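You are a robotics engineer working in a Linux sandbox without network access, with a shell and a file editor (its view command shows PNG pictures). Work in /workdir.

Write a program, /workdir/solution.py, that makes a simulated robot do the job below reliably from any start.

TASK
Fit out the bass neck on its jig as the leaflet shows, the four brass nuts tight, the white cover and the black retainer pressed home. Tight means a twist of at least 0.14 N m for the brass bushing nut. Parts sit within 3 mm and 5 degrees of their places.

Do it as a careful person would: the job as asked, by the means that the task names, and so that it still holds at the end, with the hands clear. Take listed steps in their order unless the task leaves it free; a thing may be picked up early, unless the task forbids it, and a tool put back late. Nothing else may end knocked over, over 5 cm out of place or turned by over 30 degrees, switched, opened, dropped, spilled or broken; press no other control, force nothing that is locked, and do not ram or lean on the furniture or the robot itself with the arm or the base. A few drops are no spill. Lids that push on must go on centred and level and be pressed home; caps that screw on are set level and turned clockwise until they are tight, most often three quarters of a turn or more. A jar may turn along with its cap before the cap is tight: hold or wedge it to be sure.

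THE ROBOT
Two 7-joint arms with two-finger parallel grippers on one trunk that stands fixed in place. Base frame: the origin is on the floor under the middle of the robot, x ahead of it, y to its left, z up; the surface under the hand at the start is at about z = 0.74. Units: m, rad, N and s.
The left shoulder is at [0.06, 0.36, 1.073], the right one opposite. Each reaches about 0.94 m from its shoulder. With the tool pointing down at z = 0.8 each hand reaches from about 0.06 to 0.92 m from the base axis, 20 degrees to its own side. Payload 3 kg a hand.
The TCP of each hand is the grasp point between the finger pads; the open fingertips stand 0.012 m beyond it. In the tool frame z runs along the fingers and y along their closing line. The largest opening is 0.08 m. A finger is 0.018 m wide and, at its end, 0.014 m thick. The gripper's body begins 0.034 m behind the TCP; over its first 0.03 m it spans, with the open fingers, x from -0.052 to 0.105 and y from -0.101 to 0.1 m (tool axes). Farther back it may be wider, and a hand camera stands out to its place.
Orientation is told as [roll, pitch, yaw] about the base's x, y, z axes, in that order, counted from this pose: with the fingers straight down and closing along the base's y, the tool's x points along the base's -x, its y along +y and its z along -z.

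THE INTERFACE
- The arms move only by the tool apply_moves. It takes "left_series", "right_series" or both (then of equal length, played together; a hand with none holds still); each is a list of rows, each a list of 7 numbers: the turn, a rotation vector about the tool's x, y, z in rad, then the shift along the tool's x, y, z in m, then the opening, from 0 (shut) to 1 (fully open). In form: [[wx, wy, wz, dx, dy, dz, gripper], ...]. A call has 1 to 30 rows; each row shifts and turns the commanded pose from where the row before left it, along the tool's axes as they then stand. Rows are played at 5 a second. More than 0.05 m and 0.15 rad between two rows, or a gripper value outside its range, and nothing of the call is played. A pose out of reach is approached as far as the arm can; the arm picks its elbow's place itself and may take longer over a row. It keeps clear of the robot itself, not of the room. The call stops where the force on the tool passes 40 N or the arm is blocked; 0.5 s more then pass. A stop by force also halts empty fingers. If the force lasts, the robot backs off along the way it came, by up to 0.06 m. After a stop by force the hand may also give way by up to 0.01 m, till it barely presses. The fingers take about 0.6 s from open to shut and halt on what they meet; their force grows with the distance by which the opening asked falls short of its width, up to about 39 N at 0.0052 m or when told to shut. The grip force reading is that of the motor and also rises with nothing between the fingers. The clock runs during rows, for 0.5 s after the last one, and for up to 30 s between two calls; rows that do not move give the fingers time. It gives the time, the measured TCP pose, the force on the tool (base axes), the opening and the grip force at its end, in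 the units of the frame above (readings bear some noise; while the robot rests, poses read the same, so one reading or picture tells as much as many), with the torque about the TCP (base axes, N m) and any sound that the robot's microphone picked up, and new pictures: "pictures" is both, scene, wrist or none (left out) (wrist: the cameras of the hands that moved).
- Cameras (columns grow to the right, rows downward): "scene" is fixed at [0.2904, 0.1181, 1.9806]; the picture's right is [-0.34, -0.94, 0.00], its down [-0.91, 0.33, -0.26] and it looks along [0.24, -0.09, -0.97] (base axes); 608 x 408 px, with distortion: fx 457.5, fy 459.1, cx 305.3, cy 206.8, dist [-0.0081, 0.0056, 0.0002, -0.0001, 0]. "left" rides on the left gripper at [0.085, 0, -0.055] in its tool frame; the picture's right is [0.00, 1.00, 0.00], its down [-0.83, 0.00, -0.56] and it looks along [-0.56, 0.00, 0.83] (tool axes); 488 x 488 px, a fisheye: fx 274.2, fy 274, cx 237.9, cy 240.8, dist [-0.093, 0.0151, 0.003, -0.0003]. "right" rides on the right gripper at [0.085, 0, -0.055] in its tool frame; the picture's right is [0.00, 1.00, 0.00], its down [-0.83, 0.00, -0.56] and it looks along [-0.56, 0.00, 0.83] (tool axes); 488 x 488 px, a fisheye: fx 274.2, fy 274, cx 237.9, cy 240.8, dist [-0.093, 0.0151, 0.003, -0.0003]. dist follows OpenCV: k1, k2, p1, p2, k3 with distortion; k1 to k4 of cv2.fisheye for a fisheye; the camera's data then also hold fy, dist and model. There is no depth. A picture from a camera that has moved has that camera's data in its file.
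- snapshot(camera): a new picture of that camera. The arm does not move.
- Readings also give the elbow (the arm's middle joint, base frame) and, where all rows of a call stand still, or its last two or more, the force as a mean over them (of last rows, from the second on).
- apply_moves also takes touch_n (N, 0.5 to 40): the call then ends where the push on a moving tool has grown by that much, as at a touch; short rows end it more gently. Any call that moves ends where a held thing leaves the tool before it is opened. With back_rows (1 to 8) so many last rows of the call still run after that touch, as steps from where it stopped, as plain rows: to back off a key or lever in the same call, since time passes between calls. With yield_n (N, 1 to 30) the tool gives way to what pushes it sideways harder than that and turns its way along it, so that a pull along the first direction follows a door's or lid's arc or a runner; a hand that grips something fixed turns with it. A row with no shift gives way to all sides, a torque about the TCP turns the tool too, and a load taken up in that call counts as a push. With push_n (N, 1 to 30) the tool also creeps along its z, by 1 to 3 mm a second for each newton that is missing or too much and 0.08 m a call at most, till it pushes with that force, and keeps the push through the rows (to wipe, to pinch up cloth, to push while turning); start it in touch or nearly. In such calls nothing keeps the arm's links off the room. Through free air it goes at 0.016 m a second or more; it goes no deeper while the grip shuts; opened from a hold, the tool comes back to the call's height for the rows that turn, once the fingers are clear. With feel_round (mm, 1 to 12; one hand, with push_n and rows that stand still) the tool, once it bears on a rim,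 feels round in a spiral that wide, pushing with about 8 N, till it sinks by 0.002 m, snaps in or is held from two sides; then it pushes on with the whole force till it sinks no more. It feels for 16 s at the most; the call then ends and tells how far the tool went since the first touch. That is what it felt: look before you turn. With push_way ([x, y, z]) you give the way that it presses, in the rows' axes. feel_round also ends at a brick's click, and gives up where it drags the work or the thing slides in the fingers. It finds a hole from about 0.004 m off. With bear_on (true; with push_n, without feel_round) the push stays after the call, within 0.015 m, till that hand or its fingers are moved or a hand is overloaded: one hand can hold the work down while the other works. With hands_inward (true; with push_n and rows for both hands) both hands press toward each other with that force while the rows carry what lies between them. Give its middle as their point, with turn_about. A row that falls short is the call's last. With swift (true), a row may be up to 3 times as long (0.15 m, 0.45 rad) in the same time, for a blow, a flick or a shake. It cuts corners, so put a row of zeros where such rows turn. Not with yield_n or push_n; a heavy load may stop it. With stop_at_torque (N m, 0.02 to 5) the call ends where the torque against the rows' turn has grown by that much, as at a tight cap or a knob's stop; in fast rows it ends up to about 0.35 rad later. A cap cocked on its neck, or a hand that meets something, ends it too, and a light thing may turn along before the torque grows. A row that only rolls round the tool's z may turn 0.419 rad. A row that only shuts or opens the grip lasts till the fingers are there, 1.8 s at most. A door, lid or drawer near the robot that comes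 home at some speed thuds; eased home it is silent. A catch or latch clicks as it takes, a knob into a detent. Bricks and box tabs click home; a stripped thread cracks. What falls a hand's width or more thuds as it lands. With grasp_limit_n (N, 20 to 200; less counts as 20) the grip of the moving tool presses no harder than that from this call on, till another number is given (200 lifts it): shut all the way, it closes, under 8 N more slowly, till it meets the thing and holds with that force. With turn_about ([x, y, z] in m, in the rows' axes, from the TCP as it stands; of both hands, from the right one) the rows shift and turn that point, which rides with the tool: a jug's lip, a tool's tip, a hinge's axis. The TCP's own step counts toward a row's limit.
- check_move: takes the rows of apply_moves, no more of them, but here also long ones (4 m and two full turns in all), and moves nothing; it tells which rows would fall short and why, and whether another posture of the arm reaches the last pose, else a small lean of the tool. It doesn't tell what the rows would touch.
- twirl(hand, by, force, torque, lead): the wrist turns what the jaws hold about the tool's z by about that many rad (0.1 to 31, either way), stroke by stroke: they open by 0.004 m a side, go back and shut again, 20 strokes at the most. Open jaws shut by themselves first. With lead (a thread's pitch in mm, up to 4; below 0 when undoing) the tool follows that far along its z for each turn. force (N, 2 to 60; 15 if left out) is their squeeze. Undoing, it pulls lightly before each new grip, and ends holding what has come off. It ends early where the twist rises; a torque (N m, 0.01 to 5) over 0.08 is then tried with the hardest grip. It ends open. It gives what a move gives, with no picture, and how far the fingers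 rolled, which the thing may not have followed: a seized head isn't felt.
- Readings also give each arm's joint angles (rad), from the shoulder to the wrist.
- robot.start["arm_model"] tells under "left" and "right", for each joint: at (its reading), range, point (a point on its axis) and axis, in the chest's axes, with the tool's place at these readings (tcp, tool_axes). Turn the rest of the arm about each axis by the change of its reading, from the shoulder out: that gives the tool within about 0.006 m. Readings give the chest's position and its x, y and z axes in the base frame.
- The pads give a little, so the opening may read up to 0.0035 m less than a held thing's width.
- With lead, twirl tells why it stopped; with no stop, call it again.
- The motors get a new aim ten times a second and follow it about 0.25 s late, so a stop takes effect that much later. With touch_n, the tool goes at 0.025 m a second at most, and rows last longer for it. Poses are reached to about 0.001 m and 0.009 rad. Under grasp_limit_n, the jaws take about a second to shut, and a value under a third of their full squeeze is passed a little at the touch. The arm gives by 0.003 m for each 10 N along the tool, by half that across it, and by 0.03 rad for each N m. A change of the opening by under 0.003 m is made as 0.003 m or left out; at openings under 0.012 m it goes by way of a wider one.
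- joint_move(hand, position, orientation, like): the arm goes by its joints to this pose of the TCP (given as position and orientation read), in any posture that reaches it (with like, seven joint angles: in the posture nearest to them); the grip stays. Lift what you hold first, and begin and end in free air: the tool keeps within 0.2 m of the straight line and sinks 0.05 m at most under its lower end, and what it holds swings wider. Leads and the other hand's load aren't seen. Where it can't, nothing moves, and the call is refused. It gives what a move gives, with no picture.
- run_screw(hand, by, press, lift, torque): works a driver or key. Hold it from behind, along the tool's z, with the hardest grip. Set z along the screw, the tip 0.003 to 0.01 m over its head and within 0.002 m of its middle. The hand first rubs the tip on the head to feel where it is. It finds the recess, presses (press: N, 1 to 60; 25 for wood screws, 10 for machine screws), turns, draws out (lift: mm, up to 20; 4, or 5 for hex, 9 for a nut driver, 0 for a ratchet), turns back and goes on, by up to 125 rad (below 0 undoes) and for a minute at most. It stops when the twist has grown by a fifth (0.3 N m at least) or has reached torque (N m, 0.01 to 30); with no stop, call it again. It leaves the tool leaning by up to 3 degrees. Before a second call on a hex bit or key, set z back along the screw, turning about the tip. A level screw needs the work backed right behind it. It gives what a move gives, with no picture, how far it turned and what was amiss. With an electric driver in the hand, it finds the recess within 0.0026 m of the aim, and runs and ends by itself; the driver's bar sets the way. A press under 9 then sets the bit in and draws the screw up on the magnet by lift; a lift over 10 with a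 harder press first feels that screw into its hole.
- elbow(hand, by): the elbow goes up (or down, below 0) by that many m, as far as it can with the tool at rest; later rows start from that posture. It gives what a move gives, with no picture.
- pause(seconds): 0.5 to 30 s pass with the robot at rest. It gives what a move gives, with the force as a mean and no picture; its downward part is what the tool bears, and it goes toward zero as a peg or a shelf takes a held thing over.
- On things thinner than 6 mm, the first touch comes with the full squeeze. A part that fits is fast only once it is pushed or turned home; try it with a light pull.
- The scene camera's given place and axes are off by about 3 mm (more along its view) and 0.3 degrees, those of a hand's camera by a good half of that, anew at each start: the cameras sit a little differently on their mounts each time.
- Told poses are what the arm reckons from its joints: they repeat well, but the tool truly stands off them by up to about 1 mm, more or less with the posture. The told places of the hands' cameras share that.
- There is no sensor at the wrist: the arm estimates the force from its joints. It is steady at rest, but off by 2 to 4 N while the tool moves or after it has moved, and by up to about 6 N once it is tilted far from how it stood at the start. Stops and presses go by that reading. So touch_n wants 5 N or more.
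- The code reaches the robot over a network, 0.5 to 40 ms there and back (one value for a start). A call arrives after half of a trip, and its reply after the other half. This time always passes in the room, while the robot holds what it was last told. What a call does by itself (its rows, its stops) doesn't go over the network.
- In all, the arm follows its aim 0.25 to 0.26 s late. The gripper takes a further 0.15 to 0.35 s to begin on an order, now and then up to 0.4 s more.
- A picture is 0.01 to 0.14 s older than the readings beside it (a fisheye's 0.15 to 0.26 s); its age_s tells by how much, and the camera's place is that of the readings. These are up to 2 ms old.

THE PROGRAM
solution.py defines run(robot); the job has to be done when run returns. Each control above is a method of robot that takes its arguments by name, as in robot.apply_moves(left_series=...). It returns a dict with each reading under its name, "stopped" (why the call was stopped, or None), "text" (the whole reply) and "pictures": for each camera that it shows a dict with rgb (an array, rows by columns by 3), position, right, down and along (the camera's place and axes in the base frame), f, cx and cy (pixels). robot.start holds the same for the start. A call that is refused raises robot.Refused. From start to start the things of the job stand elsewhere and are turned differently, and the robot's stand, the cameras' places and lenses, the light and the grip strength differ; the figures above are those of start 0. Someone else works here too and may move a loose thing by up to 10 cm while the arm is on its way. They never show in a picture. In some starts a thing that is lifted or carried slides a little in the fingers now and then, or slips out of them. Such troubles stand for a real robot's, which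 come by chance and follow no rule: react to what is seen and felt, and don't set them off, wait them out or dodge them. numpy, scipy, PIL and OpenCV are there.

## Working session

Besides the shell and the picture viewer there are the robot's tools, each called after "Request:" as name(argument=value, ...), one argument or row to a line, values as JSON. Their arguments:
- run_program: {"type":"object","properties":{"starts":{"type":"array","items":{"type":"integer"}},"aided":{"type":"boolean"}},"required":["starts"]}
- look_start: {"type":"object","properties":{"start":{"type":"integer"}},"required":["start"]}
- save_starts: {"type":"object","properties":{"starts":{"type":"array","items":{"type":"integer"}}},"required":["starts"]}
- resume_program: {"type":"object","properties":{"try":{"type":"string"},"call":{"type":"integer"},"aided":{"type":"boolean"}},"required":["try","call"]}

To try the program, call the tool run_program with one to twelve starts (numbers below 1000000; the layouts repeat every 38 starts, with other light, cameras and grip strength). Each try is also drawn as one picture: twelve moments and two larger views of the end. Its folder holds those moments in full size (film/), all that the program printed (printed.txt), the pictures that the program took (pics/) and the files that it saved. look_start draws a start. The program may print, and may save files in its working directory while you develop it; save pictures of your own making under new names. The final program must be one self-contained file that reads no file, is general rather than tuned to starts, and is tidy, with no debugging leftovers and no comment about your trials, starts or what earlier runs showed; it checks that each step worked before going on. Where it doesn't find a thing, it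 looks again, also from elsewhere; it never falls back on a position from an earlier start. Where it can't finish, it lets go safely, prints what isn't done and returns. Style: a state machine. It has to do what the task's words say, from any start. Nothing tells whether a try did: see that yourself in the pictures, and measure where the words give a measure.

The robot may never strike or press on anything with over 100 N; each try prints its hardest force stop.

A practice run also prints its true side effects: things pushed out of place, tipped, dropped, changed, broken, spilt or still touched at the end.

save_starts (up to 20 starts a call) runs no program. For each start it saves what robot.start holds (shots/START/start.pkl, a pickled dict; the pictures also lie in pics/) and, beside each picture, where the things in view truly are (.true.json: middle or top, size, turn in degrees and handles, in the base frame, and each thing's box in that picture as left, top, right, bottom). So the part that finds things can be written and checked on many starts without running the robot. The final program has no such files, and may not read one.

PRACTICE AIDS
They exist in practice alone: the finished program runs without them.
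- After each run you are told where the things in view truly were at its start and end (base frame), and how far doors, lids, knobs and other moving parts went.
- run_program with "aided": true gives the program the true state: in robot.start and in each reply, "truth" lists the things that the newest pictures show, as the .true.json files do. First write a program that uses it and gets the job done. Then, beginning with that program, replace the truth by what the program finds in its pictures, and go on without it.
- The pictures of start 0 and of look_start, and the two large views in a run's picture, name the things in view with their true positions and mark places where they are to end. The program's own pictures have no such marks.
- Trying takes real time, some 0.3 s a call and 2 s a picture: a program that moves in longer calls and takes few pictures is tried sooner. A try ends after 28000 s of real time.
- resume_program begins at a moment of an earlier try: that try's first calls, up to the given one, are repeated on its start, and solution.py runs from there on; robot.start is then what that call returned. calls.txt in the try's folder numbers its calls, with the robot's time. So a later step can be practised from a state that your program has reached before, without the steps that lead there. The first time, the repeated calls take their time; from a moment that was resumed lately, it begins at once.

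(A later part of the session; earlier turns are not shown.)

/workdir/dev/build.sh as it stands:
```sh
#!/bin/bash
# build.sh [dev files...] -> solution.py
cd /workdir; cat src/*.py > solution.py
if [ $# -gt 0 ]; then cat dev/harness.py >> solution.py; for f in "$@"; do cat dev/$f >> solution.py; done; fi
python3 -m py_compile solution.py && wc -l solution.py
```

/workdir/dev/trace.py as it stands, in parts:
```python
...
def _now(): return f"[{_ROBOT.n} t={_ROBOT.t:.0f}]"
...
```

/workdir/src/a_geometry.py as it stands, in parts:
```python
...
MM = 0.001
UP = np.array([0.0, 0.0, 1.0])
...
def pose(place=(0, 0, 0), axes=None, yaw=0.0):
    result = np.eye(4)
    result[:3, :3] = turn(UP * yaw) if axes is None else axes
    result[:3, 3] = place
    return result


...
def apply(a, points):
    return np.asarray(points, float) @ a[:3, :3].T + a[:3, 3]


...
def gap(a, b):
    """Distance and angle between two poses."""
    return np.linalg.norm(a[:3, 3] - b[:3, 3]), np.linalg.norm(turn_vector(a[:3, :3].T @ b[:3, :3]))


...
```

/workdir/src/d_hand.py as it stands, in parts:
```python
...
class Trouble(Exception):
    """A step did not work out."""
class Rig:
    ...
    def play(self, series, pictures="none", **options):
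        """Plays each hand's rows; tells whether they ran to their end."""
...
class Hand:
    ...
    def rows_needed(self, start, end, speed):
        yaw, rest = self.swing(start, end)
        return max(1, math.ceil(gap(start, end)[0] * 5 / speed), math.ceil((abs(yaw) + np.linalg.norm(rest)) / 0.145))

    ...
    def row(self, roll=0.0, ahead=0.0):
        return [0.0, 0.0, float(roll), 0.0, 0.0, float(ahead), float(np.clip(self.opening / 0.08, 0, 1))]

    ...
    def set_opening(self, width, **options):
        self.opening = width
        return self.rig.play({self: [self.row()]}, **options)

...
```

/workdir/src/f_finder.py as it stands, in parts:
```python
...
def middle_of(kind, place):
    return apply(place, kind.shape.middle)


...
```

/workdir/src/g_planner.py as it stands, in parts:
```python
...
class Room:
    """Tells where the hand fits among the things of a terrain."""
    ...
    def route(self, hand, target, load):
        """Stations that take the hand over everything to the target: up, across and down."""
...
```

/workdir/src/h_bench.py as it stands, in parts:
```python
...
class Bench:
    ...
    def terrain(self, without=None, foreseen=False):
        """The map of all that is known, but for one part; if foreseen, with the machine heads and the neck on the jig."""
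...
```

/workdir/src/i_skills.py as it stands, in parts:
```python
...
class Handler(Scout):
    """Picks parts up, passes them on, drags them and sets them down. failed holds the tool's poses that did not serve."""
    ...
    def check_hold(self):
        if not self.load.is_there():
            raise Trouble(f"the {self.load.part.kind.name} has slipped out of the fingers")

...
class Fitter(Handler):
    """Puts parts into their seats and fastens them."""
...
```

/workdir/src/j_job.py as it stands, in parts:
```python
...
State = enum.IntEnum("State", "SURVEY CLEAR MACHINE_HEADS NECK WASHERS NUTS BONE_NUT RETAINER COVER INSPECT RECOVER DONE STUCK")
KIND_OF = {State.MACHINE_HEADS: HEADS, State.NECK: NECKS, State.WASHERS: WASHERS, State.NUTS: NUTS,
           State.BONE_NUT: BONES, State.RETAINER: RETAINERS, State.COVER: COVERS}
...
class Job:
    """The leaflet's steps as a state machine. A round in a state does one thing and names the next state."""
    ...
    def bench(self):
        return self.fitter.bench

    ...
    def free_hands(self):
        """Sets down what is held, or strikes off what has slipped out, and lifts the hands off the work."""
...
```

```bash
cd /workdir && cat src/f_finder.py; cat dev/harness.py dev/tt.sh dev/lg.sh
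```

```text
# ---------------------------------------------------------------- finding the loose parts

def spread_directions(count):
    height, angle = 1 - (2 * np.arange(count) + 1) / count, np.arange(count) * math.pi * (3 - math.sqrt(5))
    return np.c_[np.sqrt(1 - height ** 2) * np.cos(angle), np.sqrt(1 - height ** 2) * np.sin(angle), height]


SIGHT_LINES = spread_directions(300)
LEANS = [turn(angle * np.array([math.cos(way), math.sin(way), 0])) for angle, count in ((0.3, 8), (0.6, 12))
         for way in np.arange(count) * 2 * math.pi / count]


class Kind:
    """A sort of loose part.

    rests are its directions that may point up when it lies still, period is the turn about its axis (degrees) after
    which it looks the same, lightness and warmth are the ranges of its tones.
    """

    def __init__(self, name, shape, count, rests, period, lightness, warmth):
        self.name, self.shape, self.count, self.period = name, shape, count, period
        self.rests, self.lightness, self.warmth = unit(np.array(rests, float)), lightness, warmth
        self.filling = shape.filling(150)

    def outlines(self):
        """For each line of sight, an even choice of the edge points that show."""
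        seen = [self.shape.seen_from(self.shape.middle + 0.2 * way) for way in SIGHT_LINES]
        return np.array([index[np.linspace(0, len(index) - 1, 48).astype(int)] for index in seen])

    @functools.cache
    def attitudes(self, leaning):
        """The axes that the part may have on level ground, or also leaning on something."""
        found = []
        for up in self.rests:
            axial = abs(up[2]) > 0.99
            for yaw in np.radians(np.arange(0, self.period if axial else 360, 10)):
                axes = turn(UP * yaw) @ turn_onto(up, UP)
                found += [axes] + [lean @ axes for lean in LEANS if leaning and axial]
        return np.array(found)


HEADS = Kind("machine head", MACHINE_HEAD, 4, [UP, (0, 1, -0.22), (0, -1, -0.22), (1, 0, -0.1), (-0.62, 0, -0.78)], 360,
             (0.1, 1.1), (-0.15, 0.28))
WASHERS = Kind("washer", WASHER, 4, [UP], 10, (0.1, 1.3), (-0.15, 0.45))
NUTS = Kind("brass nut", NUT, 4, [UP, (1, 0, 0)], 60, (-0.8, 1.5), (0.5, 1.5))
BONES = Kind("bone nut", BONE, 1, [UP, (0, 1, 0)], 180, (0.4, 1.6), (0.0, 0.35))
RETAINERS = Kind("retainer", RETAINER, 1, [UP, -UP, (0.9, 0, 0.44)], 10, (-1.2, 0.35), (-0.15, 0.3))
COVERS = Kind("cover", COVER, 1, [UP, -UP, (0, 0.6, 0.8), (0, -0.6, 0.8)], 360, (0.4, 1.7), (-0.1, 0.3))
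KINDS = (HEADS, COVERS, BONES, NUTS, WASHERS, RETAINERS)

Sighting = collections.namedtuple("Sighting", "kind place score")
SURE, LIKELY = 0.62, 0.42


def peaks(plan, values, least):
    """The places where the values are highest for 12 mm around, the highest first."""
    top = (values > least) & (values >= cv2.dilate(values, plan.disc(12 * MM)))
    return list(plan.flat[top][np.argsort(-values[top])])


def odd_spots(plan, pictures, terrain):
    """Places whose tones differ from those of the surface that should lie there."""
    level, surface = terrain.at(plan.flat), terrain.surface[terrain.cells(plan.flat)]
    even = cv2.morphologyEx(level, cv2.MORPH_GRADIENT, plan.disc(2 * MM)) < 1 * MM
    total, weights = np.zeros((2,) + level.shape, np.float32)
    for picture in pictures:
        tones, weight = plan.tones(picture, level, terrain)
        for sort in range(CLUTTER):
            mask = (weight > 0) & even & (surface == sort)
            if mask.sum() > 100:
                rest = (tones - np.median(tones[mask], 0)) / [0.3, 0.12, 0.06]
                for width in (25 * MM, 12 * MM):
                    plain = mask / (1 + (rest ** 2).sum(2)) ** 2
                    sums = cv2.GaussianBlur(np.dstack([rest * plain[..., None], plain]).astype(np.float32), (0, 0), width / plan.cell)
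                    rest -= sums[..., :3] / (sums[..., 3:] + 0.02)
                total += mask * weight * np.minimum(np.linalg.norm(rest, axis=2), 2.5)
                weights += mask * weight
    total, weights = (cv2.GaussianBlur(one, (0, 0), 4 * MM / plan.cell) for one in (total, weights))
    return peaks(plan, total / (weights + 0.15), 0.5)


def round_spots(plan, pictures, terrain):
    """Places above which a faint circle like the head of a standing retainer shows."""
    size = round(12 * MM / plan.cell)
    x, y = np.mgrid[-size:size + 1, -size:size + 1] * plan.cell
    ring = np.exp(-((np.hypot(x, y) - 9.4 * MM) / (0.7 * plan.cell)) ** 2)
    kernels = [ring * wave(2 * np.arctan2(y, x)) / ring.sum() for wave in (np.cos, np.sin)]
    found = []
    for level in (TABLE, BOARD_TOP):
        total, weights = 0, 0
        for picture in pictures:
            tones, weight = plan.tones(picture, level + 19.5 * MM, terrain)
            along, across = np.gradient(tones[..., 0])
            trust = cv2.erode(weight.astype(np.float32), np.ones((3, 3))) / (along ** 2 + across ** 2 + 0.025 ** 2)
            for wave, kernel in zip((along ** 2 - across ** 2, 2 * along * across), kernels):
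                total = total + cv2.filter2D(wave * trust, -1, kernel)
            weights = weights + cv2.filter2D(weight, -1, ring / ring.sum())
        there = (np.abs(terrain.at(plan.flat) - level) < 2 * MM) & (terrain.surface[terrain.cells(plan.flat)] != CLUTTER)
        found.append(there * total / (weights + 0.5))
    return peaks(plan, np.max(found, 0).astype(np.float32), 0.1)


def levels_near(terrain, spot, radius):
    """The heights of the surfaces round the spot, the widest first."""
    around = terrain.at(spot[:2] + radius * np.mgrid[-1:1:9j, -1:1:9j].reshape(2, -1).T)
    levels, counts = np.unique(around.round(4), return_counts=True)
    return levels[np.argsort(-counts)]


def guesses(kind, spot, pictures, terrain):
    """Poses near the spot at which the part's edges would lie well on those of the pictures, the best first."""
    shape, found = kind.shape, []
    levels = levels_near(terrain, spot, 1.3 * shape.radius)
    in_pocket = kind is HEADS and np.isclose(levels_near(terrain, spot, 15 * MM), POCKET_FLOOR).any()
    levels = [POCKET_FLOOR, PLATE_TOP] if in_pocket else levels
    axes = kind.attitudes(in_pocket if kind is HEADS else len(levels) > 1)
    lowest = ((shape.corners - shape.middle) @ axes[:, 2].T).min(0)
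    span = np.clip(0.75 * shape.radius, 12 * MM, 30 * MM)
    steps = np.arange(-span, span + MM, max(2 * MM, span / 10))
    offsets = np.array([(x, y, 0) for x in steps for y in steps])
    for level in levels[:2]:
        middles = np.r_[spot[:2], level] - lowest[:, None] * UP
        score = np.zeros((len(axes), len(offsets)))
        for picture in pictures:
            index = kind.outlines[(np.einsum("oji,oj->oi", axes, picture.eye - middles) @ SIGHT_LINES.T).argmax(1)]
            points = (shape.points[index] - shape.middle) @ axes.transpose(0, 2, 1) + middles[:, None]
            pixels = picture.project(points)
            along = picture.project(points + 0.1 * MM * shape.ways[index] @ axes.transpose(0, 2, 1)) - pixels
            normal = np.rint(np.arctan2(along[..., 1], along[..., 0]) * 8 / math.pi + 4).astype(int) % 8
            _, rows, columns = picture.edge_maps.shape
            cells = (normal * rows * columns + np.rint(pixels) @ [1, columns]).astype(np.int32)
            shifts = (np.rint(picture.project(middles[0] + offsets) - picture.project(middles[0])) @ [1, columns]).astype(np.int32)
            score += picture.edge_maps.take(cells[..., None] + shifts, mode="clip").mean(1) / len(pictures)
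        found += [(row.max(), middle + offsets[row.argmax()], one) for row, middle, one in zip(score, middles, axes)]
    found.sort(key=lambda one: -one[0])
    return [pose(middle - one @ shape.middle, one) for score, middle, one in found[:300] if score > max(0.18, 0.75 * found[0][0])]


def sunk(kind, place, terrain):
    """How deep the part would reach into what lies under it."""
    points = apply(place, kind.shape.points)
    floor = np.min([terrain.at(points + [x, y, 0]) for x in (-2.5 * MM, 2.5 * MM) for y in (-2.5 * MM, 2.5 * MM)], 0)
    return (floor - points[:, 2]).max()


def middle_of(kind, place):
    return apply(place, kind.shape.middle)


def is_level(place):
    return bool(abs(place[2, 2]) > 0.9999)


def tones_on(kind, place, pictures):
    """The tones that the pictures have where the part would be."""
    points = apply(place, kind.filling)
    return np.vstack([picture.sample(picture.project(points), picture.tones)[picture.shows(points)] for picture in pictures])


def tones_fit(kind, place, pictures):
    """Whether the part's own tones show at that place. No part is pink like the headstock or green like the plate."""
    tones = tones_on(kind, place, pictures)
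    if len(tones) < 10:
        return False
    (dim, bright), (_, warmth, greenness) = np.percentile(tones[:, 0], (40, 85)), np.median(tones, 0)
    if not -0.08 < greenness < (0.25 if kind is NUTS else 0.075):
        return False
    return bright > kind.lightness[0] and dim < kind.lightness[1] and kind.warmth[0] < warmth < kind.warmth[1]


def groove_depth(place, pictures):
    """How much darker the places of the bone nut's grooves are than the rest of that face; middling if it is hidden."""
    points = apply(place, np.array([[(x + beside, 0, 11.2) for x in (-15, -5, 5, 15)] for beside in (0, -2.5, 2.5)]) * MM)
    facing = [picture for picture in pictures if unit(picture.eye - place[:3, 3]) @ place[:3, 2] > 0.25]
    light = [picture.sample(picture.project(points), picture.tones)[..., 0] for picture in facing]
    return np.mean([np.median(one[1:].mean(0) - one[0]) for one in light]) if light else 0.07


def refine(kind, guess, pictures, terrain, level):
    """The sighting that a guess leads to, with the part kept level at its height or left free."""
    loose = slack(2.5, 0.1, 0, 6 * (kind.period > 10)) if level else slack(2.5, 1.5, 8, 8)
    place = fit(kind.shape, guess, pictures, loose, (5, 3, 2, 2) + (2, 1.5) * (not level), terrain).place
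    checks = [fit(kind.shape, place, [picture], slack(0.2, 0.2), (1.5,), terrain) for picture in pictures]
    whole = [len(kind.shape.seen_from(apply(inverse(place), picture.eye))) for picture in pictures]
    weights = np.minimum([one.count for one in checks] / np.maximum(0.7 * np.array(whole), 40), 1)
    score = (weights @ [one.support for one in checks] + 0.1) / (weights.sum() + 0.4) - 0.05 * (not level)
    score -= 0.06 * max(sunk(kind, place, terrain) / MM - 2.5, 0)
    return Sighting(kind, place, score * tones_fit(kind, place, pictures))


def best_pictures(pictures, spot, terrain, count):
    """Those of the pictures that show the surroundings of the spot best."""
    points = np.r_[spot[:2], 0] + np.array([[0, 0, 0], [1, 1, 0], [1, -1, 0], [-1, 1, 0], [-1, -1, 0]]) * 8 * MM
    points[:, 2] = terrain.at(points) + 8 * MM
    ranked = []
    for picture in pictures:
        shown = (picture.shows(points) & ~terrain.hides(points, picture.eye)).mean()
        way = picture.eye - points[0]
        if shown > 0.5 and np.linalg.norm(way) < 0.5:
            ranked.append((np.linalg.norm(way) / shown / unit(way)[2] ** 0.5, picture))
    return [picture for _, picture in sorted(ranked, key=lambda pair: pair[0])[:count]]


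def identify(kind, spot, pictures, terrain):
    """The best sighting of such a part near the spot; its score is 0 where there is none."""
    views, found, tried = best_pictures(pictures, spot, terrain, 4), [Sighting(kind, None, 0.0)], {True: [], False: []}
    for guess in guesses(kind, spot, views, terrain) if views else []:
        uneven = len(levels_near(terrain, middle_of(kind, guess), kind.shape.radius)) > 1
        for level in [True] * is_level(guess) + [False] * (uneven or not is_level(guess)):
            if len(tried[level]) < 3 - level and all(gap(guess, other)[1] > 0.4 for other in tried[level]):
                if sunk(kind, guess, terrain) < 5 * MM:
                    tried[level].append(guess)
                    found += [refine(kind, guess, views, terrain, level)] if tones_fit(kind, guess, views) else []
    best = max(found, key=lambda one: one.score)
    if kind is BONES and best.score > 0:
        rolled = best.place @ pose([0, 0, 11.2 * MM], turn([math.pi, 0, 0]))
        return best._replace(place=max(best.place, rolled, key=lambda place: groove_depth(place, views)))
    return best


def find_parts(wanted, plan, pictures, terrain, last_seen):
    """Sightings of the wanted numbers of parts, on that part of the bench or where such a part was last seen."""
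    spots, found, terrain = odd_spots(plan, pictures, terrain)[:45], [], copy.deepcopy(terrain)

    def taken(points):
        return np.mean(terrain.surface[terrain.cells(points)] == CLUTTER) > 0.2

    def accept(one, least):
        if one.score > least and not taken(apply(one.place, one.kind.filling)) and sunk(one.kind, one.place, terrain) < 5 * MM:
            found.append(one)
            terrain.add(one.kind.shape, one.place)

    for kind in filter(wanted.get, KINDS):
        enough, sightings = len(found) + wanted[kind], []
        circles = round_spots(plan, pictures, terrain)[:8] if kind is RETAINERS else []
        for spot in last_seen.get(kind, []) + circles + spots:
            if len(found) < enough and not taken(spot):
                sightings.append(identify(kind, spot, pictures, terrain))
                accept(sightings[-1], SURE)
        for one in sorted(sightings, key=lambda one: -one.score):
            if len(found) < enough:
                accept(one, LIKELY)
    return found


# ================= dev harness =================
import pickle, os, sys, time, io, traceback, json
class Proxy:
    def __init__(s, robot, n=0):
        s._r = robot; s.Refused = robot.Refused; s.start = robot.start; s.n = n; s.truth = robot.start.get('truth'); s.verbose = False; s.t = robot.start.get('t', 0)
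    def __getattr__(s, name):
        f = getattr(s._r, name)
        def call(**k):
            r = f(**k); s.n += 1
            if r.get('truth'): s.truth = r['truth']
            s.t = r.get('t', s.t)
            with open('log.txt', 'a') as o:
                kk = {a: (b if not a.endswith('series') else f'{len(b)} rows sum {np.sum(b, 0)[:6].round(4).tolist()} g={b[-1][6]:.3f}') for a, b in k.items() if a != 'pictures'}
                side = 'left' if ('left_series' in k or k.get('hand') == 'left') else 'right'
                extra = ' '.join(f"{x}={r[side + '_' + x]}" for x in ('position', 'orientation', 'force', 'torque', 'width', 'grasp_force', 'joint angles') if side + '_' + x in r)
                notes = ' | '.join(l for l in r['text'].split('\n') if not l.startswith(('left_', 'right_', 'chest', 't:', 'truth')) and 'joints allow' not in l)
                o.write(f"{s.n} t={s.t} {name} {kk} -> stop={r.get('stopped')} {extra} :: {notes[:400]}\n")
            return r
        return call
_look = Hand.look
def _saving_look(self, *a, **k):
    p = _look(self, *a, **k); d = dict(p.__dict__); d['rgb'] = p.rgb.astype(np.uint8)
    d = {x: y for x, y in d.items() if x in ('rgb', 'focal', 'centre', 'bend', 'told', 'place', 'tool', 'width', 'tint')}
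    d['truth'] = self.rig.robot.truth; d['side'] = self.side
    pickle.dump(d, open(f'p{self.rig.robot.n:04d}_{self.side}.pkl', 'wb')); p.n = self.rig.robot.n
    return p
Hand.look = _saving_look
def fmt(T): return f"{(T[:3,3]*1e3).round(2).tolist()} {np.degrees(turn_vector(T)).round(2).tolist()}"
def mmdeg(s): return f"{(s[:3]*1e3).round(2).tolist()} {np.degrees(s[3:]).round(2).tolist()}"
_G = globals()
class _P(pickle.Pickler):
    def persistent_id(s, o):
        if isinstance(o, Proxy): return ('robot', None)
        if isinstance(o, State): return ('state', o.name)
        if isinstance(o, type) and _G.get(o.__name__) is o and o.__module__ == _G['__name__']: return ('g', o.__name__)
        if type(o).__module__ == _G['__name__'] and type(o).__name__ in ('Shape', 'Kind'):
            for k, v in _G.items():
                if v is o and k.isupper(): return ('g', k)
def save_state(obj, robot, tag=''):
    with open(f'state_{robot.n:04d}_{tag}.pkl', 'wb') as f: _P(f).dump((robot.n, obj))
def load_state(path, robot):
    class U(pickle.Unpickler):
        def persistent_load(s, p): return robot if p[0] == 'robot' else State[p[1]] if p[0] == 'state' else _G[p[1]]
    n, obj = U(open(path, 'rb')).load(); robot.n = n
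    return obj
def true_pose(t):
    c = np.array(t['centre']); y = math.radians(t['yaw']); n = t['name']
    if n == 'machine head': T = pose(c, yaw=y + math.pi / 2) @ pose([-.023, 0, -.027])
    elif n == 'bass neck': T = pose(c, yaw=y) @ pose([.2935, 0, .001])
    else: T = pose(c, yaw=y + (math.pi / 2 if 'bone' in n else 0)) @ pose([0, 0, -{'headstock washer': .00075, 'bone string nut': .0056, 'brass bushing nut': .004, 'truss rod cover': .005, 'round string retainer': .01}[n]])
    return T
def find_state(robot):
    import glob
    best = None; k = json.loads(state_key(robot.start))
    for f in sorted(glob.glob('/workdir/runs/*/state_*.pkl'), key=os.path.getmtime, reverse=True):
        m = f[:-4] + '.key'
        if not os.path.exists(m): continue
        q = json.loads(open(m).read()); d = abs(q[0] - k[0]) / 1000 + np.abs(np.array(q[1:]) - np.array(k[1:])).max()
        if best is None or d < best[0] - 1e-9: best = (d, f)
    print('resume', k, best)
    if best and best[0] < .004: return load_state(best[1], robot)
def state_key(r): return json.dumps([r.get('t'), r.get('right_position'), r.get('left_position')])
def checkpoint(obj, rig, tag):
    r = rig.reading = rig.robot.pause(seconds=0.5); save_state(obj, rig.robot, tag)
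    open(f'state_{rig.robot.n:04d}_{tag}.key', 'w').write(state_key(r))
#!/bin/bash
# tt.sh run first last [exclude-regex] : compact trace
awk -v a=$2 -v b=$3 '{ if (match($0,/^\[[0-9]+/)) n=substr($0,2,RLENGTH-1)+0; if (n>=a && n<=b) print }' /workdir/runs/$1/trace.txt | grep -vE "${4:-XXXX}" | sed -E 's/np.float64\(([^)]*)\)/\1/g; s/([0-9]\.[0-9]{2})[0-9]{5,}/\1/g; s/\.0([],])/\1/g; s/, / /g; s/machine head/MH/g; s/ t=[0-9]+//; s/brass nut/nut/g; s/stopped in row [0-9]+ \([a-z]+ hand\): //; s/  +/ /g' | cut -c1-${5:-170}
#!/bin/bash
# lg.sh run first last
awk -v a=$2 -v b=$3 '$1>=a && $1<=b' /workdir/runs/$1/log.txt | sed -E "s/apply_moves \{'//; s/_series': '/ /; s/ rows sum//; s/position=/p=/; s/orientation=/o=/; s/ grasp_force=/ gf=/; s/stop=None //; s/stop=stopped in row ([0-9]+) \(\w+ hand\): (.{24})[^=]*p=/STOP\1 \2 p=/; s/stops so far[^|]*\|?//; s/stopped in row.*//; s/, / /g; s/'push_way': \[[^]]*\]//; s/torque=/T=/; s/force=/F=/; s/width=/w=/; s/joint angles=/j=/" | cut -c1-${4:-300}
```

```bash
cd /workdir && dev/build.sh trace.py && python3 dev/names.py | grep -v "unused local"; cd dev && (timeout 500 python3 t5.py 2>&1 | tail -30) & (cd /workdir/dev; sleep 3; timeout 500 python3 p1.py 2>&1 | tail -40 | cut -c1-250); wait
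```

```text
2433 solution.py
unused globals ['run']
foreign attrs ['CORNER', 'Counter', 'IntEnum', 'Refused', 'SIZE', 'T', '_replace', 'all', 'any', 'append', 'apply_moves', 'argmax', 'argmin', 'as_matrix', 'as_rotvec', 'astype', 'cholesky', 'contextmanager', 'cost', 'default_rng', 'depths', 'feel', 'filled', 'firmness', 'fitting', 'force', 'get', 'inv', 'items', 'join', 'joint_move', 'least_squares', 'lower', 'masked_array', 'max', 'mean', 'median', 'min', 'namedtuple', 'norm', 'outer', 'penalty', 'pick', 'put', 'ravel', 'release', 'remove', 'replace', 'reshape', 'round', 'score', 'seat', 'shift', 'size', 'solve', 'sort', 'spot', 'start', 'sum', 'support', 'take', 'tolist', 'transpose', 'uniform', 'values', 'x', 'yaws']
unused defs ['run']
long lines 15
{'neck': 666, 'machine head': 4224, 'washer': 10368, 'brass nut': 11664, 'bone nut': 4320, 'retainer': 11008, 'cover': 1728} 2.402627468109131
== 2 17s |; mach r 0.1; mach r 0.1; mach r 0.1; mach r 0.1; neck l 0.9; wash r 0.3[0,0,w23,p0.3]; wash r 0.0; wash r 0.0; wash r 0.0; bras r 0.0; bras r 0.3[5,5,w19,p0.0]; bras r 0.4[0,0,w19,p0.3]; bras r 1.9[26,15,w19,p0.3]; bone r 0.1; reta r 0.0; 
== 9 19s bras>spot r 3.0[20,10,w19,p0.6]; |; mach r 0.0; mach r 0.1; mach r 0.1; mach r 0.1; neck l 0.9; wash r 0.3[0,0,w23,p0.3]; wash r 0.0; wash r 0.0; wash r 0.0; bras r 0.0; bras r 0.0; bras r 0.0; bras r 0.0; bone r 1.5[6,10,w5,p1.0]; reta r 0.
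== 10 20s mach>spot r 0.6[10,10,w14,p0.0]; cove>spot r 0.8[0,0,w40,p0.7]; |; mach r 0.0; mach r 0.1; mach r 0.4[5,5,w14,p0.0]; mach r 0.1; neck l 0.9; wash r 0.4[0,0,w23,p0.3]; wash r 0.0; wash r 0.3; wash r 0.0; bras r 0.0; bras r 0.0; bras r 0.8[10
== 12 16s |; mach r 0.0; mach r 0.2; mach r 0.1; mach r 0.0; neck l 0.9; wash r 0.3[0,0,w23,p0.3]; wash r 0.0; wash r 0.0; wash r 0.0; bras r 0.0; bras r 0.0; bras r 0.0; bras r 1.4[20,20,w19,p0.3]; bone r 0.1; reta r 2.4[23,40,w19,p0.6]; cove l 1.7[
== 15 18s |; mach r 0.0; mach r 0.1; mach r 0.1; mach r 0.1; neck l 0.9; wash r 0.4[0,0,w23,p0.3]; wash r 0.1; wash r 0.0; wash r 0.0; bras r 0.0; bras r 0.5[0,0,w19,p0.5]; bras r 0.0; bras r 0.3[5,5,w19,p0.0]; bone r 0.3; reta l 1.1[5,5,w19,p0.0]; c
== 18 19s |; mach r 0.0; mach r 0.1; mach r 0.3[5,5,w14,p0.0]; mach r 0.1; neck l 0.9; wash r 0.0; wash r 0.3[5,5,w23,p0.0]; wash r 0.3[7,5,w23,p0.0]; wash r 0.0; bras r 0.4[5,5,w19,p0.0]; bras r 0.0; bras r 0.9[5,5,w19,p0.6]; bras l 2.4[5,5,w19,p0.3
== 19 65s mach>spot r 0.0; DRAG cover right 1.9 lean 11 by [-160.    0.    0.]; reta>spot r 1.3[15,15,w19,p0.0]; |; mach r 0.0; mach r 0.1; mach r 0.5[5,5,w14,p0.0]; mach r 0.1; neck l 0.9; wash r 0.0; wash r 0.3[0,0,w23,p0.3]; wash r 0.4[5,5,w23,p0.
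== 20 40s mach>spot r 0.0; mach>spot r 0.1; DRAG cover right 0.3 lean 0 by [ 17. -17.   0.]; cove>spot r 0.1; bras>spot r 1.1[0,0,w21,p1.1]; |; mach r 0.0; mach r 0.1; mach r 0.1; mach r 0.1; neck l 0.9; wash r 0.3[0,0,w23,p0.3]; wash r 0.0; wash r 0
== 21 27s bras>spot r 0.0; bras>spot r 1.4[20,10,w19,p0.3]; |; mach r 0.0; mach r 0.0; mach r 0.1; mach r 0.1; neck l 0.9; wash r 0.1; wash r 0.0; wash r 0.1[3,0,w23,p0.0]; wash r 1.3[5,5,w23,p0.0]; bras r 0.0; bras r 0.0; bras r 0.7[5,5,w19,p0.3]; b
== 24 29s bone>spot r 1.6[10,10,w40,p0.8]; bras>spot r 3.6[25,12,w19,p0.5]; |; mach r 0.0; mach r 0.1; mach r 0.5[5,5,w14,p0.0]; mach r 0.1; neck l 0.9; wash r 0.3[0,0,w23,p0.3]; wash r 0.0; wash r 0.4[5,5,w23,p0.0]; wash r 0.0; bras r 0.0; bras r 0.
== 25 19s bras>spot r 0.6[10,10,w19,p0.0]; |; mach r 0.1; mach r 0.2; mach r 0.0; mach r 0.1; neck l 0.9; wash r 0.3[0,0,w23,p0.3]; wash r 0.0; wash r 0.0; wash r 0.0; bras r 0.0; bras r 0.0; bras r 0.0; bras r 1.7[15,15,w19,p0.1]; bone r 0.1; reta r
== 32 13s |; mach r 0.0; mach r 0.1; mach r 0.1; mach r 0.1; neck l 0.9; wash r 0.3[0,0,w23,p0.3]; wash r 0.0; wash r 0.0; wash r 0.0; bras r 0.0; bras r 0.0; bras r 0.0; bras r 2.1[17,40,w19,p0.6]; bone r 1.9[25,25,w5,p0.2]; reta l 1.7[0,0,w19,p0.6]
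== 2 48s; machi 0.67 0.66 0.66 0.62; cover 0.78[0.73 0]; bone  0.71[0.77 0] groove 0.12; brass 0.72 0.69 0.73 0.67~; washe 0.69 0.65 0.70 0.66; retai 0.56[0.46 0]
== 9 62s; machi 0.74 0.66 0.71 0.61; cover 0.80[0.72 0]; bone  0.76~[0.76 0] groove 0.43; brass 0.79 0.82 0.76 0.77; washe 0.73 0.73 0.74 0.76; retai 0.64[0.57 0]
== 10 48s; machi 0.62 0.72 0.69 0.68; cover 0.76[0.68 0]; bone  0.86[0.82 0] groove 0.29; brass 0.76 0.72 0.74 0.75; washe 0.66 0.67 0.71 0.69; retai 0.53[0.55 0]
== 12 47s; machi 0.66 0.66 0.63 0.64; cover 0.72[0.75 0]; bone  0.79[0.80 0] groove 0.18; brass 0.66 0.68 0.68 0.65; washe 0.67 0.65 0.67 0.68; retai 0.56~[0.52 2]
== 15 53s; machi 0.70 0.67 0.66 0.69; cover 0.69~[0.68 0]; bone  0.81[0.79 0] groove 0.18; brass 0.75 0.71 0.74 0.76; washe 0.72 0.67 0.74 0.71; retai 0.59[0.53 0]
== 18 56s; machi 0.63 0.61 0.60 0.56; cover 0.68[0.68 0]; bone  0.63~[0.64 1] groove 0.10; brass 0.63 0.61 0.57 0.51; washe 0.66 0.61 0.60~(tilt 6) 0.58; retai 0.64[0.66 0]
== 19 37s; machi 0.68 0.63 0.67 0.59; cover 0.63[0.65 0]; bone  0.64[0.75 0] groove 0.12; brass 0.70 0.59 0.59 0.56; washe 0.63 0.64 0.69 0.58~(tilt 5); retai 0.50[0.52 0]
== 20 35s; machi 0.69 0.64 0.62 0.60; cover 0.74[0.75 0]; bone  0.78[0.79 0] groove 0.16; brass 0.72 0.73 0.69 0.69; washe 0.68 0.65 0.72 0.65; retai 0.55~[0.52 2]
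== 21 25s; machi 0.68 0.64 0.67 0.71; cover 0.75[0.81 0]; bone  0.83[0.78 0] groove 0.28; brass 0.76 0.71 0.78 0.73; washe 0.68 0.68 0.73 0.69~(tilt 3); retai 0.65[0.65 0]
== 24 23s; machi 0.65 0.70 0.65 0.63; cover 0.76[0.73 0]; bone  0.77[0.77 0] groove 0.28; brass 0.74 0.68 0.67 0.66; washe 0.66 0.66 0.69 0.67; retai 0.64[0.67 0]
== 25 31s; machi 0.63 0.64 0.62 0.54; cover 0.73~[0.66 1]; bone  0.72[0.75 0] groove 0.12; brass 0.61 0.61 0.60 0.59; washe 0.62 0.68 0.65 0.62; retai 0.57[0.58 0]
== 32 22s; machi 0.68 0.67 0.71 0.70; cover 0.75[0.76 0]; bone  0.74[0.80 0] groove 0.18; brass 0.74 0.69~ 0.74 0.77; washe 0.72 0.68 0.76 0.69; retai 0.57[0.59 0]
```

```bash
cd /workdir && cat > dev/drop.py <<'EOF'


# ================= dev: practice of the recovery, parts are let go on purpose on their way =================
import random
DROPS={'machine head':2,'washer':2,'brass nut':2,'bone nut':1,'retainer':1,'cover':1,'neck':0}
SKIP_TIGHTEN=True
_rng=random.Random(); _dropped=collections.Counter(); _fresh=[False]
_lift=Handler.lift
def _lift2(self,*a):
    _lift(self,*a); _fresh[0]=True
Handler.lift=_lift2
_carry=Handler.carry
def _carry2(self,target):
    load=self.load; name=load.part.kind.name; fresh,_fresh[0]=_fresh[0],False
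    if fresh and _dropped[name]<DROPS.get(name,0) and gap(load.hand.aim,target)[0]>.06:
        _dropped[name]+=1; hand=load.hand
        st=Room(self.bench.terrain(load.part)).route(hand,target,apply(load.held,load.part.kind.shape.points[::3]))
        rows=[]
        for a,b in itertools.pairwise([hand.aim]+st): rows+=hand.rows(a,b,hand.rows_needed(a,b,.15))
        k=_rng.randint(1,len(rows)); w=float(np.clip((load.width+8*MM)/.08,0,1))
        if k>1: self.rig.play({hand:rows[:k-1]})
        self.rig.play({hand:[r[:6]+[w] for r in (rows[k-1:k+2]+[hand.row()]*3)[:3]]})
        hand.set_opening(0); hand.aim=hand.pose
        print(_now(),'DROPPED',name,'row',k,'of',len(rows),'at',(middle_of(load.part.kind,hand.pose@load.held)*1e3).round().tolist())
        self.check_hold(); raise Trouble('still there after the drop')
    return _carry(self,target)
Handler.carry=_carry2
if SKIP_TIGHTEN:
    def _tighten(self,seat): seat.fastened=True
    Fitter.tighten=_tighten
_step=Job.step
def _step2(self):
    was=self.interrupted; _step(self)
    if self.state is State.STUCK and self.interrupted in KIND_OF and self.interrupted>State.NECK:
        K=KIND_OF[self.interrupted]; print(_now(),'GIVEN UP',K.name)
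        self.bench.seats=[s for s in self.bench.seats if s.kind is not K or s.part]
        for s in self.bench.seats: s.fastened=s.fastened or s.kind is K
        self.free_hands(); self.state=State(self.interrupted+1)
Job.step=_step2
MOST_TROUBLES=7
def _truths(name):
    key={'wa':'he','ne':'ba','re':'ro','co':'tr'}.get(name[:2],name[:2])
    return [(np.round(np.array(t['centre'])*1e3).astype(int).tolist(),t['yaw'],t['tilt']) for t in _ROBOT.truth or [] if t['name'][:2]==key]
_rec=Job.recover
def _rec2(self):
    try: return _rec(self)
    finally:
        if self.interrupted in KIND_OF: print(_now(),' TRUTH',_truths(KIND_OF[self.interrupted].name))
Job.recover=_rec2
EOF
dev/build.sh trace.py drop.py; ls runs | tail -5; ls runs/$(ls runs | tail -1) | head -20
```

```text
2482 solution.py
020_start24
021_start12
021_start19
021_start24
021_start9
calls.txt
film
film.png
log.txt
p0002_right.pkl
p0003_left.pkl
p0006_left.pkl
p0008_left.pkl
p0010_left.pkl
p0013_left.pkl
p0015_left.pkl
p0018_right.pkl
p0020_right.pkl
p0022_right.pkl
p0024_right.pkl
p0026_right.pkl
p0028_right.pkl
p0030_right.pkl
p0032_right.pkl
p0034_right.pkl
```

Request:
run_program(
  starts=[33,18,31,15],
  aided=true,
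)

```text
start 33: the program ran to its end; ended at 1454 s after 609 calls; force stops 0; side effects: none; picture: runs/022_start33/film.png
truly, at the start (base frame, m): machine head middle [0.602, -0.01, 0.767], turned -4.0 degrees; machine head middle [0.51, -0.021, 0.767], turned -51.0 degrees; machine head middle [0.59, -0.132, 0.767], turned -171.0 degrees; machine head middle [0.518, -0.168, 0.767], turned -179.0 degrees; bass neck middle [0.531, 0.432, 0.753], turned -88.0 degrees; headstock washer middle [0.691, -0.046, 0.757], turned -94.0 degrees; headstock washer middle [0.688, -0.098, 0.757], turned -94.0 degrees; headstock washer middle [0.685, -0.15, 0.757], turned -94.0 degrees; headstock washer middle [0.682, -0.202, 0.757], turned -94.0 degrees; bone string nut middle [0.54, -0.259, 0.746], turned -111.0 degrees; brass bushing nut middle [0.619, -0.266, 0.744], turned -159.0 degrees; brass bushing nut middle [0.624, 0.099, 0.744], turned 104.0 degrees; brass bushing nut middle [0.671, -0.296, 0.744], turned 7.0 degrees; brass bushing nut middle [0.524, -0.093, 0.744], turned -40.0 degrees; truss rod cover middle [0.748, -0.031, 0.753], turned -9.0 degrees; round string retainer middle [0.825, -0.085, 0.758], turned 154.0 degrees
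truly, at the end (base frame, m): machine head middle [0.669, 0.091, 0.797], turned 90.0 degrees; machine head middle [0.687, 0.02, 0.759], turned 88.0 degrees; machine head middle [0.762, 0.091, 0.797], turned -89.0 degrees; machine head middle [0.761, 0.155, 0.797], turned -90.0 degrees; bass neck middle [0.531, 0.432, 0.753], turned -88.0 degrees; headstock washer middle [0.691, -0.047, 0.757], turned -93.0 degrees; headstock washer middle [0.688, -0.099, 0.757], turned -93.0 degrees; headstock washer middle [0.685, -0.151, 0.757], turned -93.0 degrees; headstock washer middle [0.682, -0.202, 0.757], turned -93.0 degrees; bone string nut middle [0.54, -0.259, 0.746], turned -111.0 degrees; brass bushing nut middle [0.619, -0.266, 0.744], turned -159.0 degrees; brass bushing nut middle [0.503, -0.264, 0.744], turned 42.0 degrees; brass bushing nut middle [0.671, -0.296, 0.744], turned 7.0 degrees; brass bushing nut middle [0.524, -0.093, 0.744], turned -40.0 degrees; truss rod cover middle [0.749, -0.031, 0.753], turned -8.0 degrees; round string retainer middle [0.825, -0.085, 0.758], turned 154.0 degrees
STUCK {'CLEAR': 2, 'MACHINE_HEADS': 8} [609 t=1454] real 2052

start 18: the program ran to its end; ended at 1464 s after 748 calls; force stops 1, the hardest at 40 N; side effects: none; picture: runs/022_start18/film.png
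truly, at the start (base frame, m): machine head middle [0.421, -0.236, 0.767], turned 173.0 degrees; machine head middle [0.552, -0.101, 0.767], turned -7.0 degrees; machine head middle [0.467, -0.123, 0.767], turned -60.0 degrees; machine head middle [0.607, -0.337, 0.767], turned -134.0 degrees; bass neck middle [0.482, 0.398, 0.753], turned -91.0 degrees; headstock washer middle [0.656, -0.097, 0.757], turned -82.0 degrees; headstock washer middle [0.664, -0.148, 0.757], turned -82.0 degrees; headstock washer middle [0.671, -0.2, 0.757], turned -82.0 degrees; headstock washer middle [0.678, -0.251, 0.757], turned -82.0 degrees; bone string nut middle [0.673, -0.302, 0.75], turned -151.0 degrees; brass bushing nut middle [0.559, 0.066, 0.744], turned 79.0 degrees; brass bushing nut middle [0.573, 0.163, 0.744], turned 110.0 degrees; brass bushing nut middle [0.554, -0.2, 0.744], turned 159.0 degrees; brass bushing nut middle [0.76, 0.122, 0.744], turned -163.0 degrees; truss rod cover middle [0.473, -0.029, 0.745], turned -174.0 degrees; round string retainer middle [0.719, -0.101, 0.758], turned 101.0 degrees
truly, at the end (base frame, m): machine head middle [0.618, 0.106, 0.797], turned 90.0 degrees; machine head middle [0.712, 0.106, 0.797], turned -90.0 degrees; machine head middle [0.618, 0.041, 0.797], turned 90.0 degrees; machine head middle [0.712, 0.041, 0.797], turned -90.0 degrees; bass neck middle [0.664, 0.368, 0.797], turned -90.0 degrees; headstock washer middle [0.641, 0.106, 0.8], turned -36.0 degrees; headstock washer middle [0.641, 0.041, 0.8], turned -38.0 degrees; headstock washer middle [0.689, 0.041, 0.8], turned -42.0 degrees; bone string nut middle [0.665, 0.189, 0.811], turned -90.0 degrees; brass bushing nut middle [0.689, 0.041, 0.81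], turned -15.0 degrees; brass bushing nut middle [0.689, 0.106, 0.81], turned -149.0 degrees; brass bushing nut middle [0.641, 0.041, 0.81], turned 166.0 degrees; brass bushing nut middle [0.641, 0.106, 0.81], turned 136.0 degrees; truss rod cover middle [0.665, 0.15, 0.798], turned -91.0 degrees; round string retainer middle [0.665, 0.074, 0.8], turned 173.0 degrees
DONE {'MACHINE_HEADS': 2, 'WASHERS': 2, 'NUTS': 2, 'BONE_NUT': 1, 'RETAINER': 2, 'COVER': 2} [748 t=1464] real 2249

start 31: the program ran to its end; ended at 1713 s after 871 calls; force stops 0; side effects: none; picture: runs/022_start31/film.png
truly, at the start (base frame, m): machine head middle [0.529, -0.104, 0.767], turned -90.0 degrees; machine head middle [0.632, 0.109, 0.767], turned -180.0 degrees; machine head middle [0.501, -0.301, 0.767], turned -122.0 degrees; machine head middle [0.575, -0.406, 0.767], turned -45.0 degrees; bass neck middle [0.525, 0.362, 0.753], turned -93.0 degrees; headstock washer middle [0.675, -0.127, 0.757], turned -90.0 degrees; headstock washer middle [0.675, -0.179, 0.757], turned -90.0 degrees; headstock washer middle [0.675, -0.231, 0.757], turned -90.0 degrees; headstock washer middle [0.675, -0.283, 0.757], turned -90.0 degrees; bone string nut middle [0.524, -0.176, 0.746], turned 10.0 degrees; brass bushing nut middle [0.521, -0.054, 0.744], turned 73.0 degrees; brass bushing nut middle [0.727, -0.319, 0.75], turned -153.0 degrees; brass bushing nut middle [0.611, -0.174, 0.744], turned 61.0 degrees; brass bushing nut middle [0.881, -0.24, 0.744], turned -128.0 degrees; truss rod cover middle [0.715, -0.377, 0.745], turned -125.0 degrees; round string retainer middle [0.876, -0.189, 0.75], turned 158.0 degrees
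truly, at the end (base frame, m): machine head middle [0.668, -0.01, 0.797], turned 90.0 degrees; machine head middle [0.668, 0.055, 0.797], turned 90.0 degrees; machine head middle [0.762, -0.01, 0.797], turned -90.0 degrees; machine head middle [0.762, 0.055, 0.797], turned -90.0 degrees; bass neck middle [0.715, 0.316, 0.797], turned -90.0 degrees; headstock washer middle [0.691, 0.055, 0.8], turned -85.0 degrees; headstock washer middle [0.691, -0.01, 0.8], turned -59.0 degrees; headstock washer middle [0.739, 0.055, 0.8], turned -86.0 degrees; headstock washer middle [0.739, -0.01, 0.8], turned -39.0 degrees; bone string nut middle [0.716, 0.137, 0.811], turned 90.0 degrees; brass bushing nut middle [0.691, -0.01, 0.81], turned 105.0 degrees; brass bushing nut middle [0.691, 0.055, 0.81], turned -77.0 degrees; brass bushing nut middle [0.739, -0.01, 0.81], turned 45.0 degrees; brass bushing nut middle [0.739, 0.055, 0.81], turned -74.0 degrees; truss rod cover middle [0.715, 0.099, 0.798], turned -90.0 degrees; round string retainer middle [0.715, 0.022, 0.8], turned -21.0 degrees
DONE {'CLEAR': 1, 'MACHINE_HEADS': 3, 'WASHERS': 2, 'NUTS': 2, 'BONE_NUT': 1, 'RETAINER': 1, 'COVER': 1} [871 t=1713] real 2857

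start 15: the program ran to its end; ended at 2505 s after 1294 calls; force stops 3, the hardest at 40 N; side effects: none; picture: runs/022_start15/film.png
truly, at the start (base frame, m): machine head middle [0.427, -0.03, 0.767], turned 60.0 degrees; machine head middle [0.459, -0.308, 0.767], turned 149.0 degrees; machine head middle [0.491, -0.115, 0.767], turned -142.0 degrees; machine head middle [0.44, -0.212, 0.767], turned -160.0 degrees; bass neck middle [0.456, 0.392, 0.753], turned -91.0 degrees; headstock washer middle [0.575, -0.077, 0.757], turned -90.0 degrees; headstock washer middle [0.575, -0.129, 0.757], turned -90.0 degrees; headstock washer middle [0.575, -0.181, 0.757], turned -90.0 degrees; headstock washer middle [0.575, -0.233, 0.757], turned -90.0 degrees; bone string nut middle [0.517, -0.313, 0.746], turned -178.0 degrees; brass bushing nut middle [0.785, -0.211, 0.744], turned 115.0 degrees; brass bushing nut middle [0.565, -0.359, 0.744], turned -47.0 degrees; brass bushing nut middle [0.746, -0.004, 0.744], turned 114.0 degrees; brass bushing nut middle [0.51, -0.017, 0.744], turned 145.0 degrees; truss rod cover middle [0.677, -0.21, 0.753], turned 129.0 degrees; round string retainer middle [0.707, 0.157, 0.75], turned 21.0 degrees
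truly, at the end (base frame, m): machine head middle [0.568, 0.106, 0.797], turned 90.0 degrees; machine head middle [0.568, 0.04, 0.797], turned 90.0 degrees; machine head middle [0.662, 0.105, 0.797], turned -90.0 degrees; machine head middle [0.662, 0.04, 0.797], turned -90.0 degrees; bass neck middle [0.614, 0.367, 0.797], turned -90.0 degrees; headstock washer middle [0.64, 0.041, 0.8], turned -84.0 degrees; headstock washer middle [0.572, -0.161, 0.749], turned 66.0 degrees; headstock washer middle [0.617, -0.016, 0.741], turned 80.0 degrees; headstock washer middle [0.58, -0.23, 0.749], turned -78.0 degrees; bone string nut middle [0.615, 0.188, 0.811], turned -89.0 degrees; brass bushing nut middle [0.591, 0.04, 0.81], turned 105.0 degrees; brass bushing nut middle [0.639, 0.04, 0.81], turned -14.0 degrees; brass bushing nut middle [0.591, 0.106, 0.81], turned -61.0 degrees; brass bushing nut middle [0.639, 0.105, 0.81], turned -179.0 degrees; truss rod cover middle [0.615, 0.15, 0.798], turned -90.0 degrees; round string retainer middle [0.616, 0.073, 0.8], turned 19.0 degrees
DONE {'MACHINE_HEADS': 2, 'WASHERS': 8, 'NUTS': 2, 'BONE_NUT': 1, 'RETAINER': 2, 'COVER': 2} [1294 t=2505] real 4183
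```

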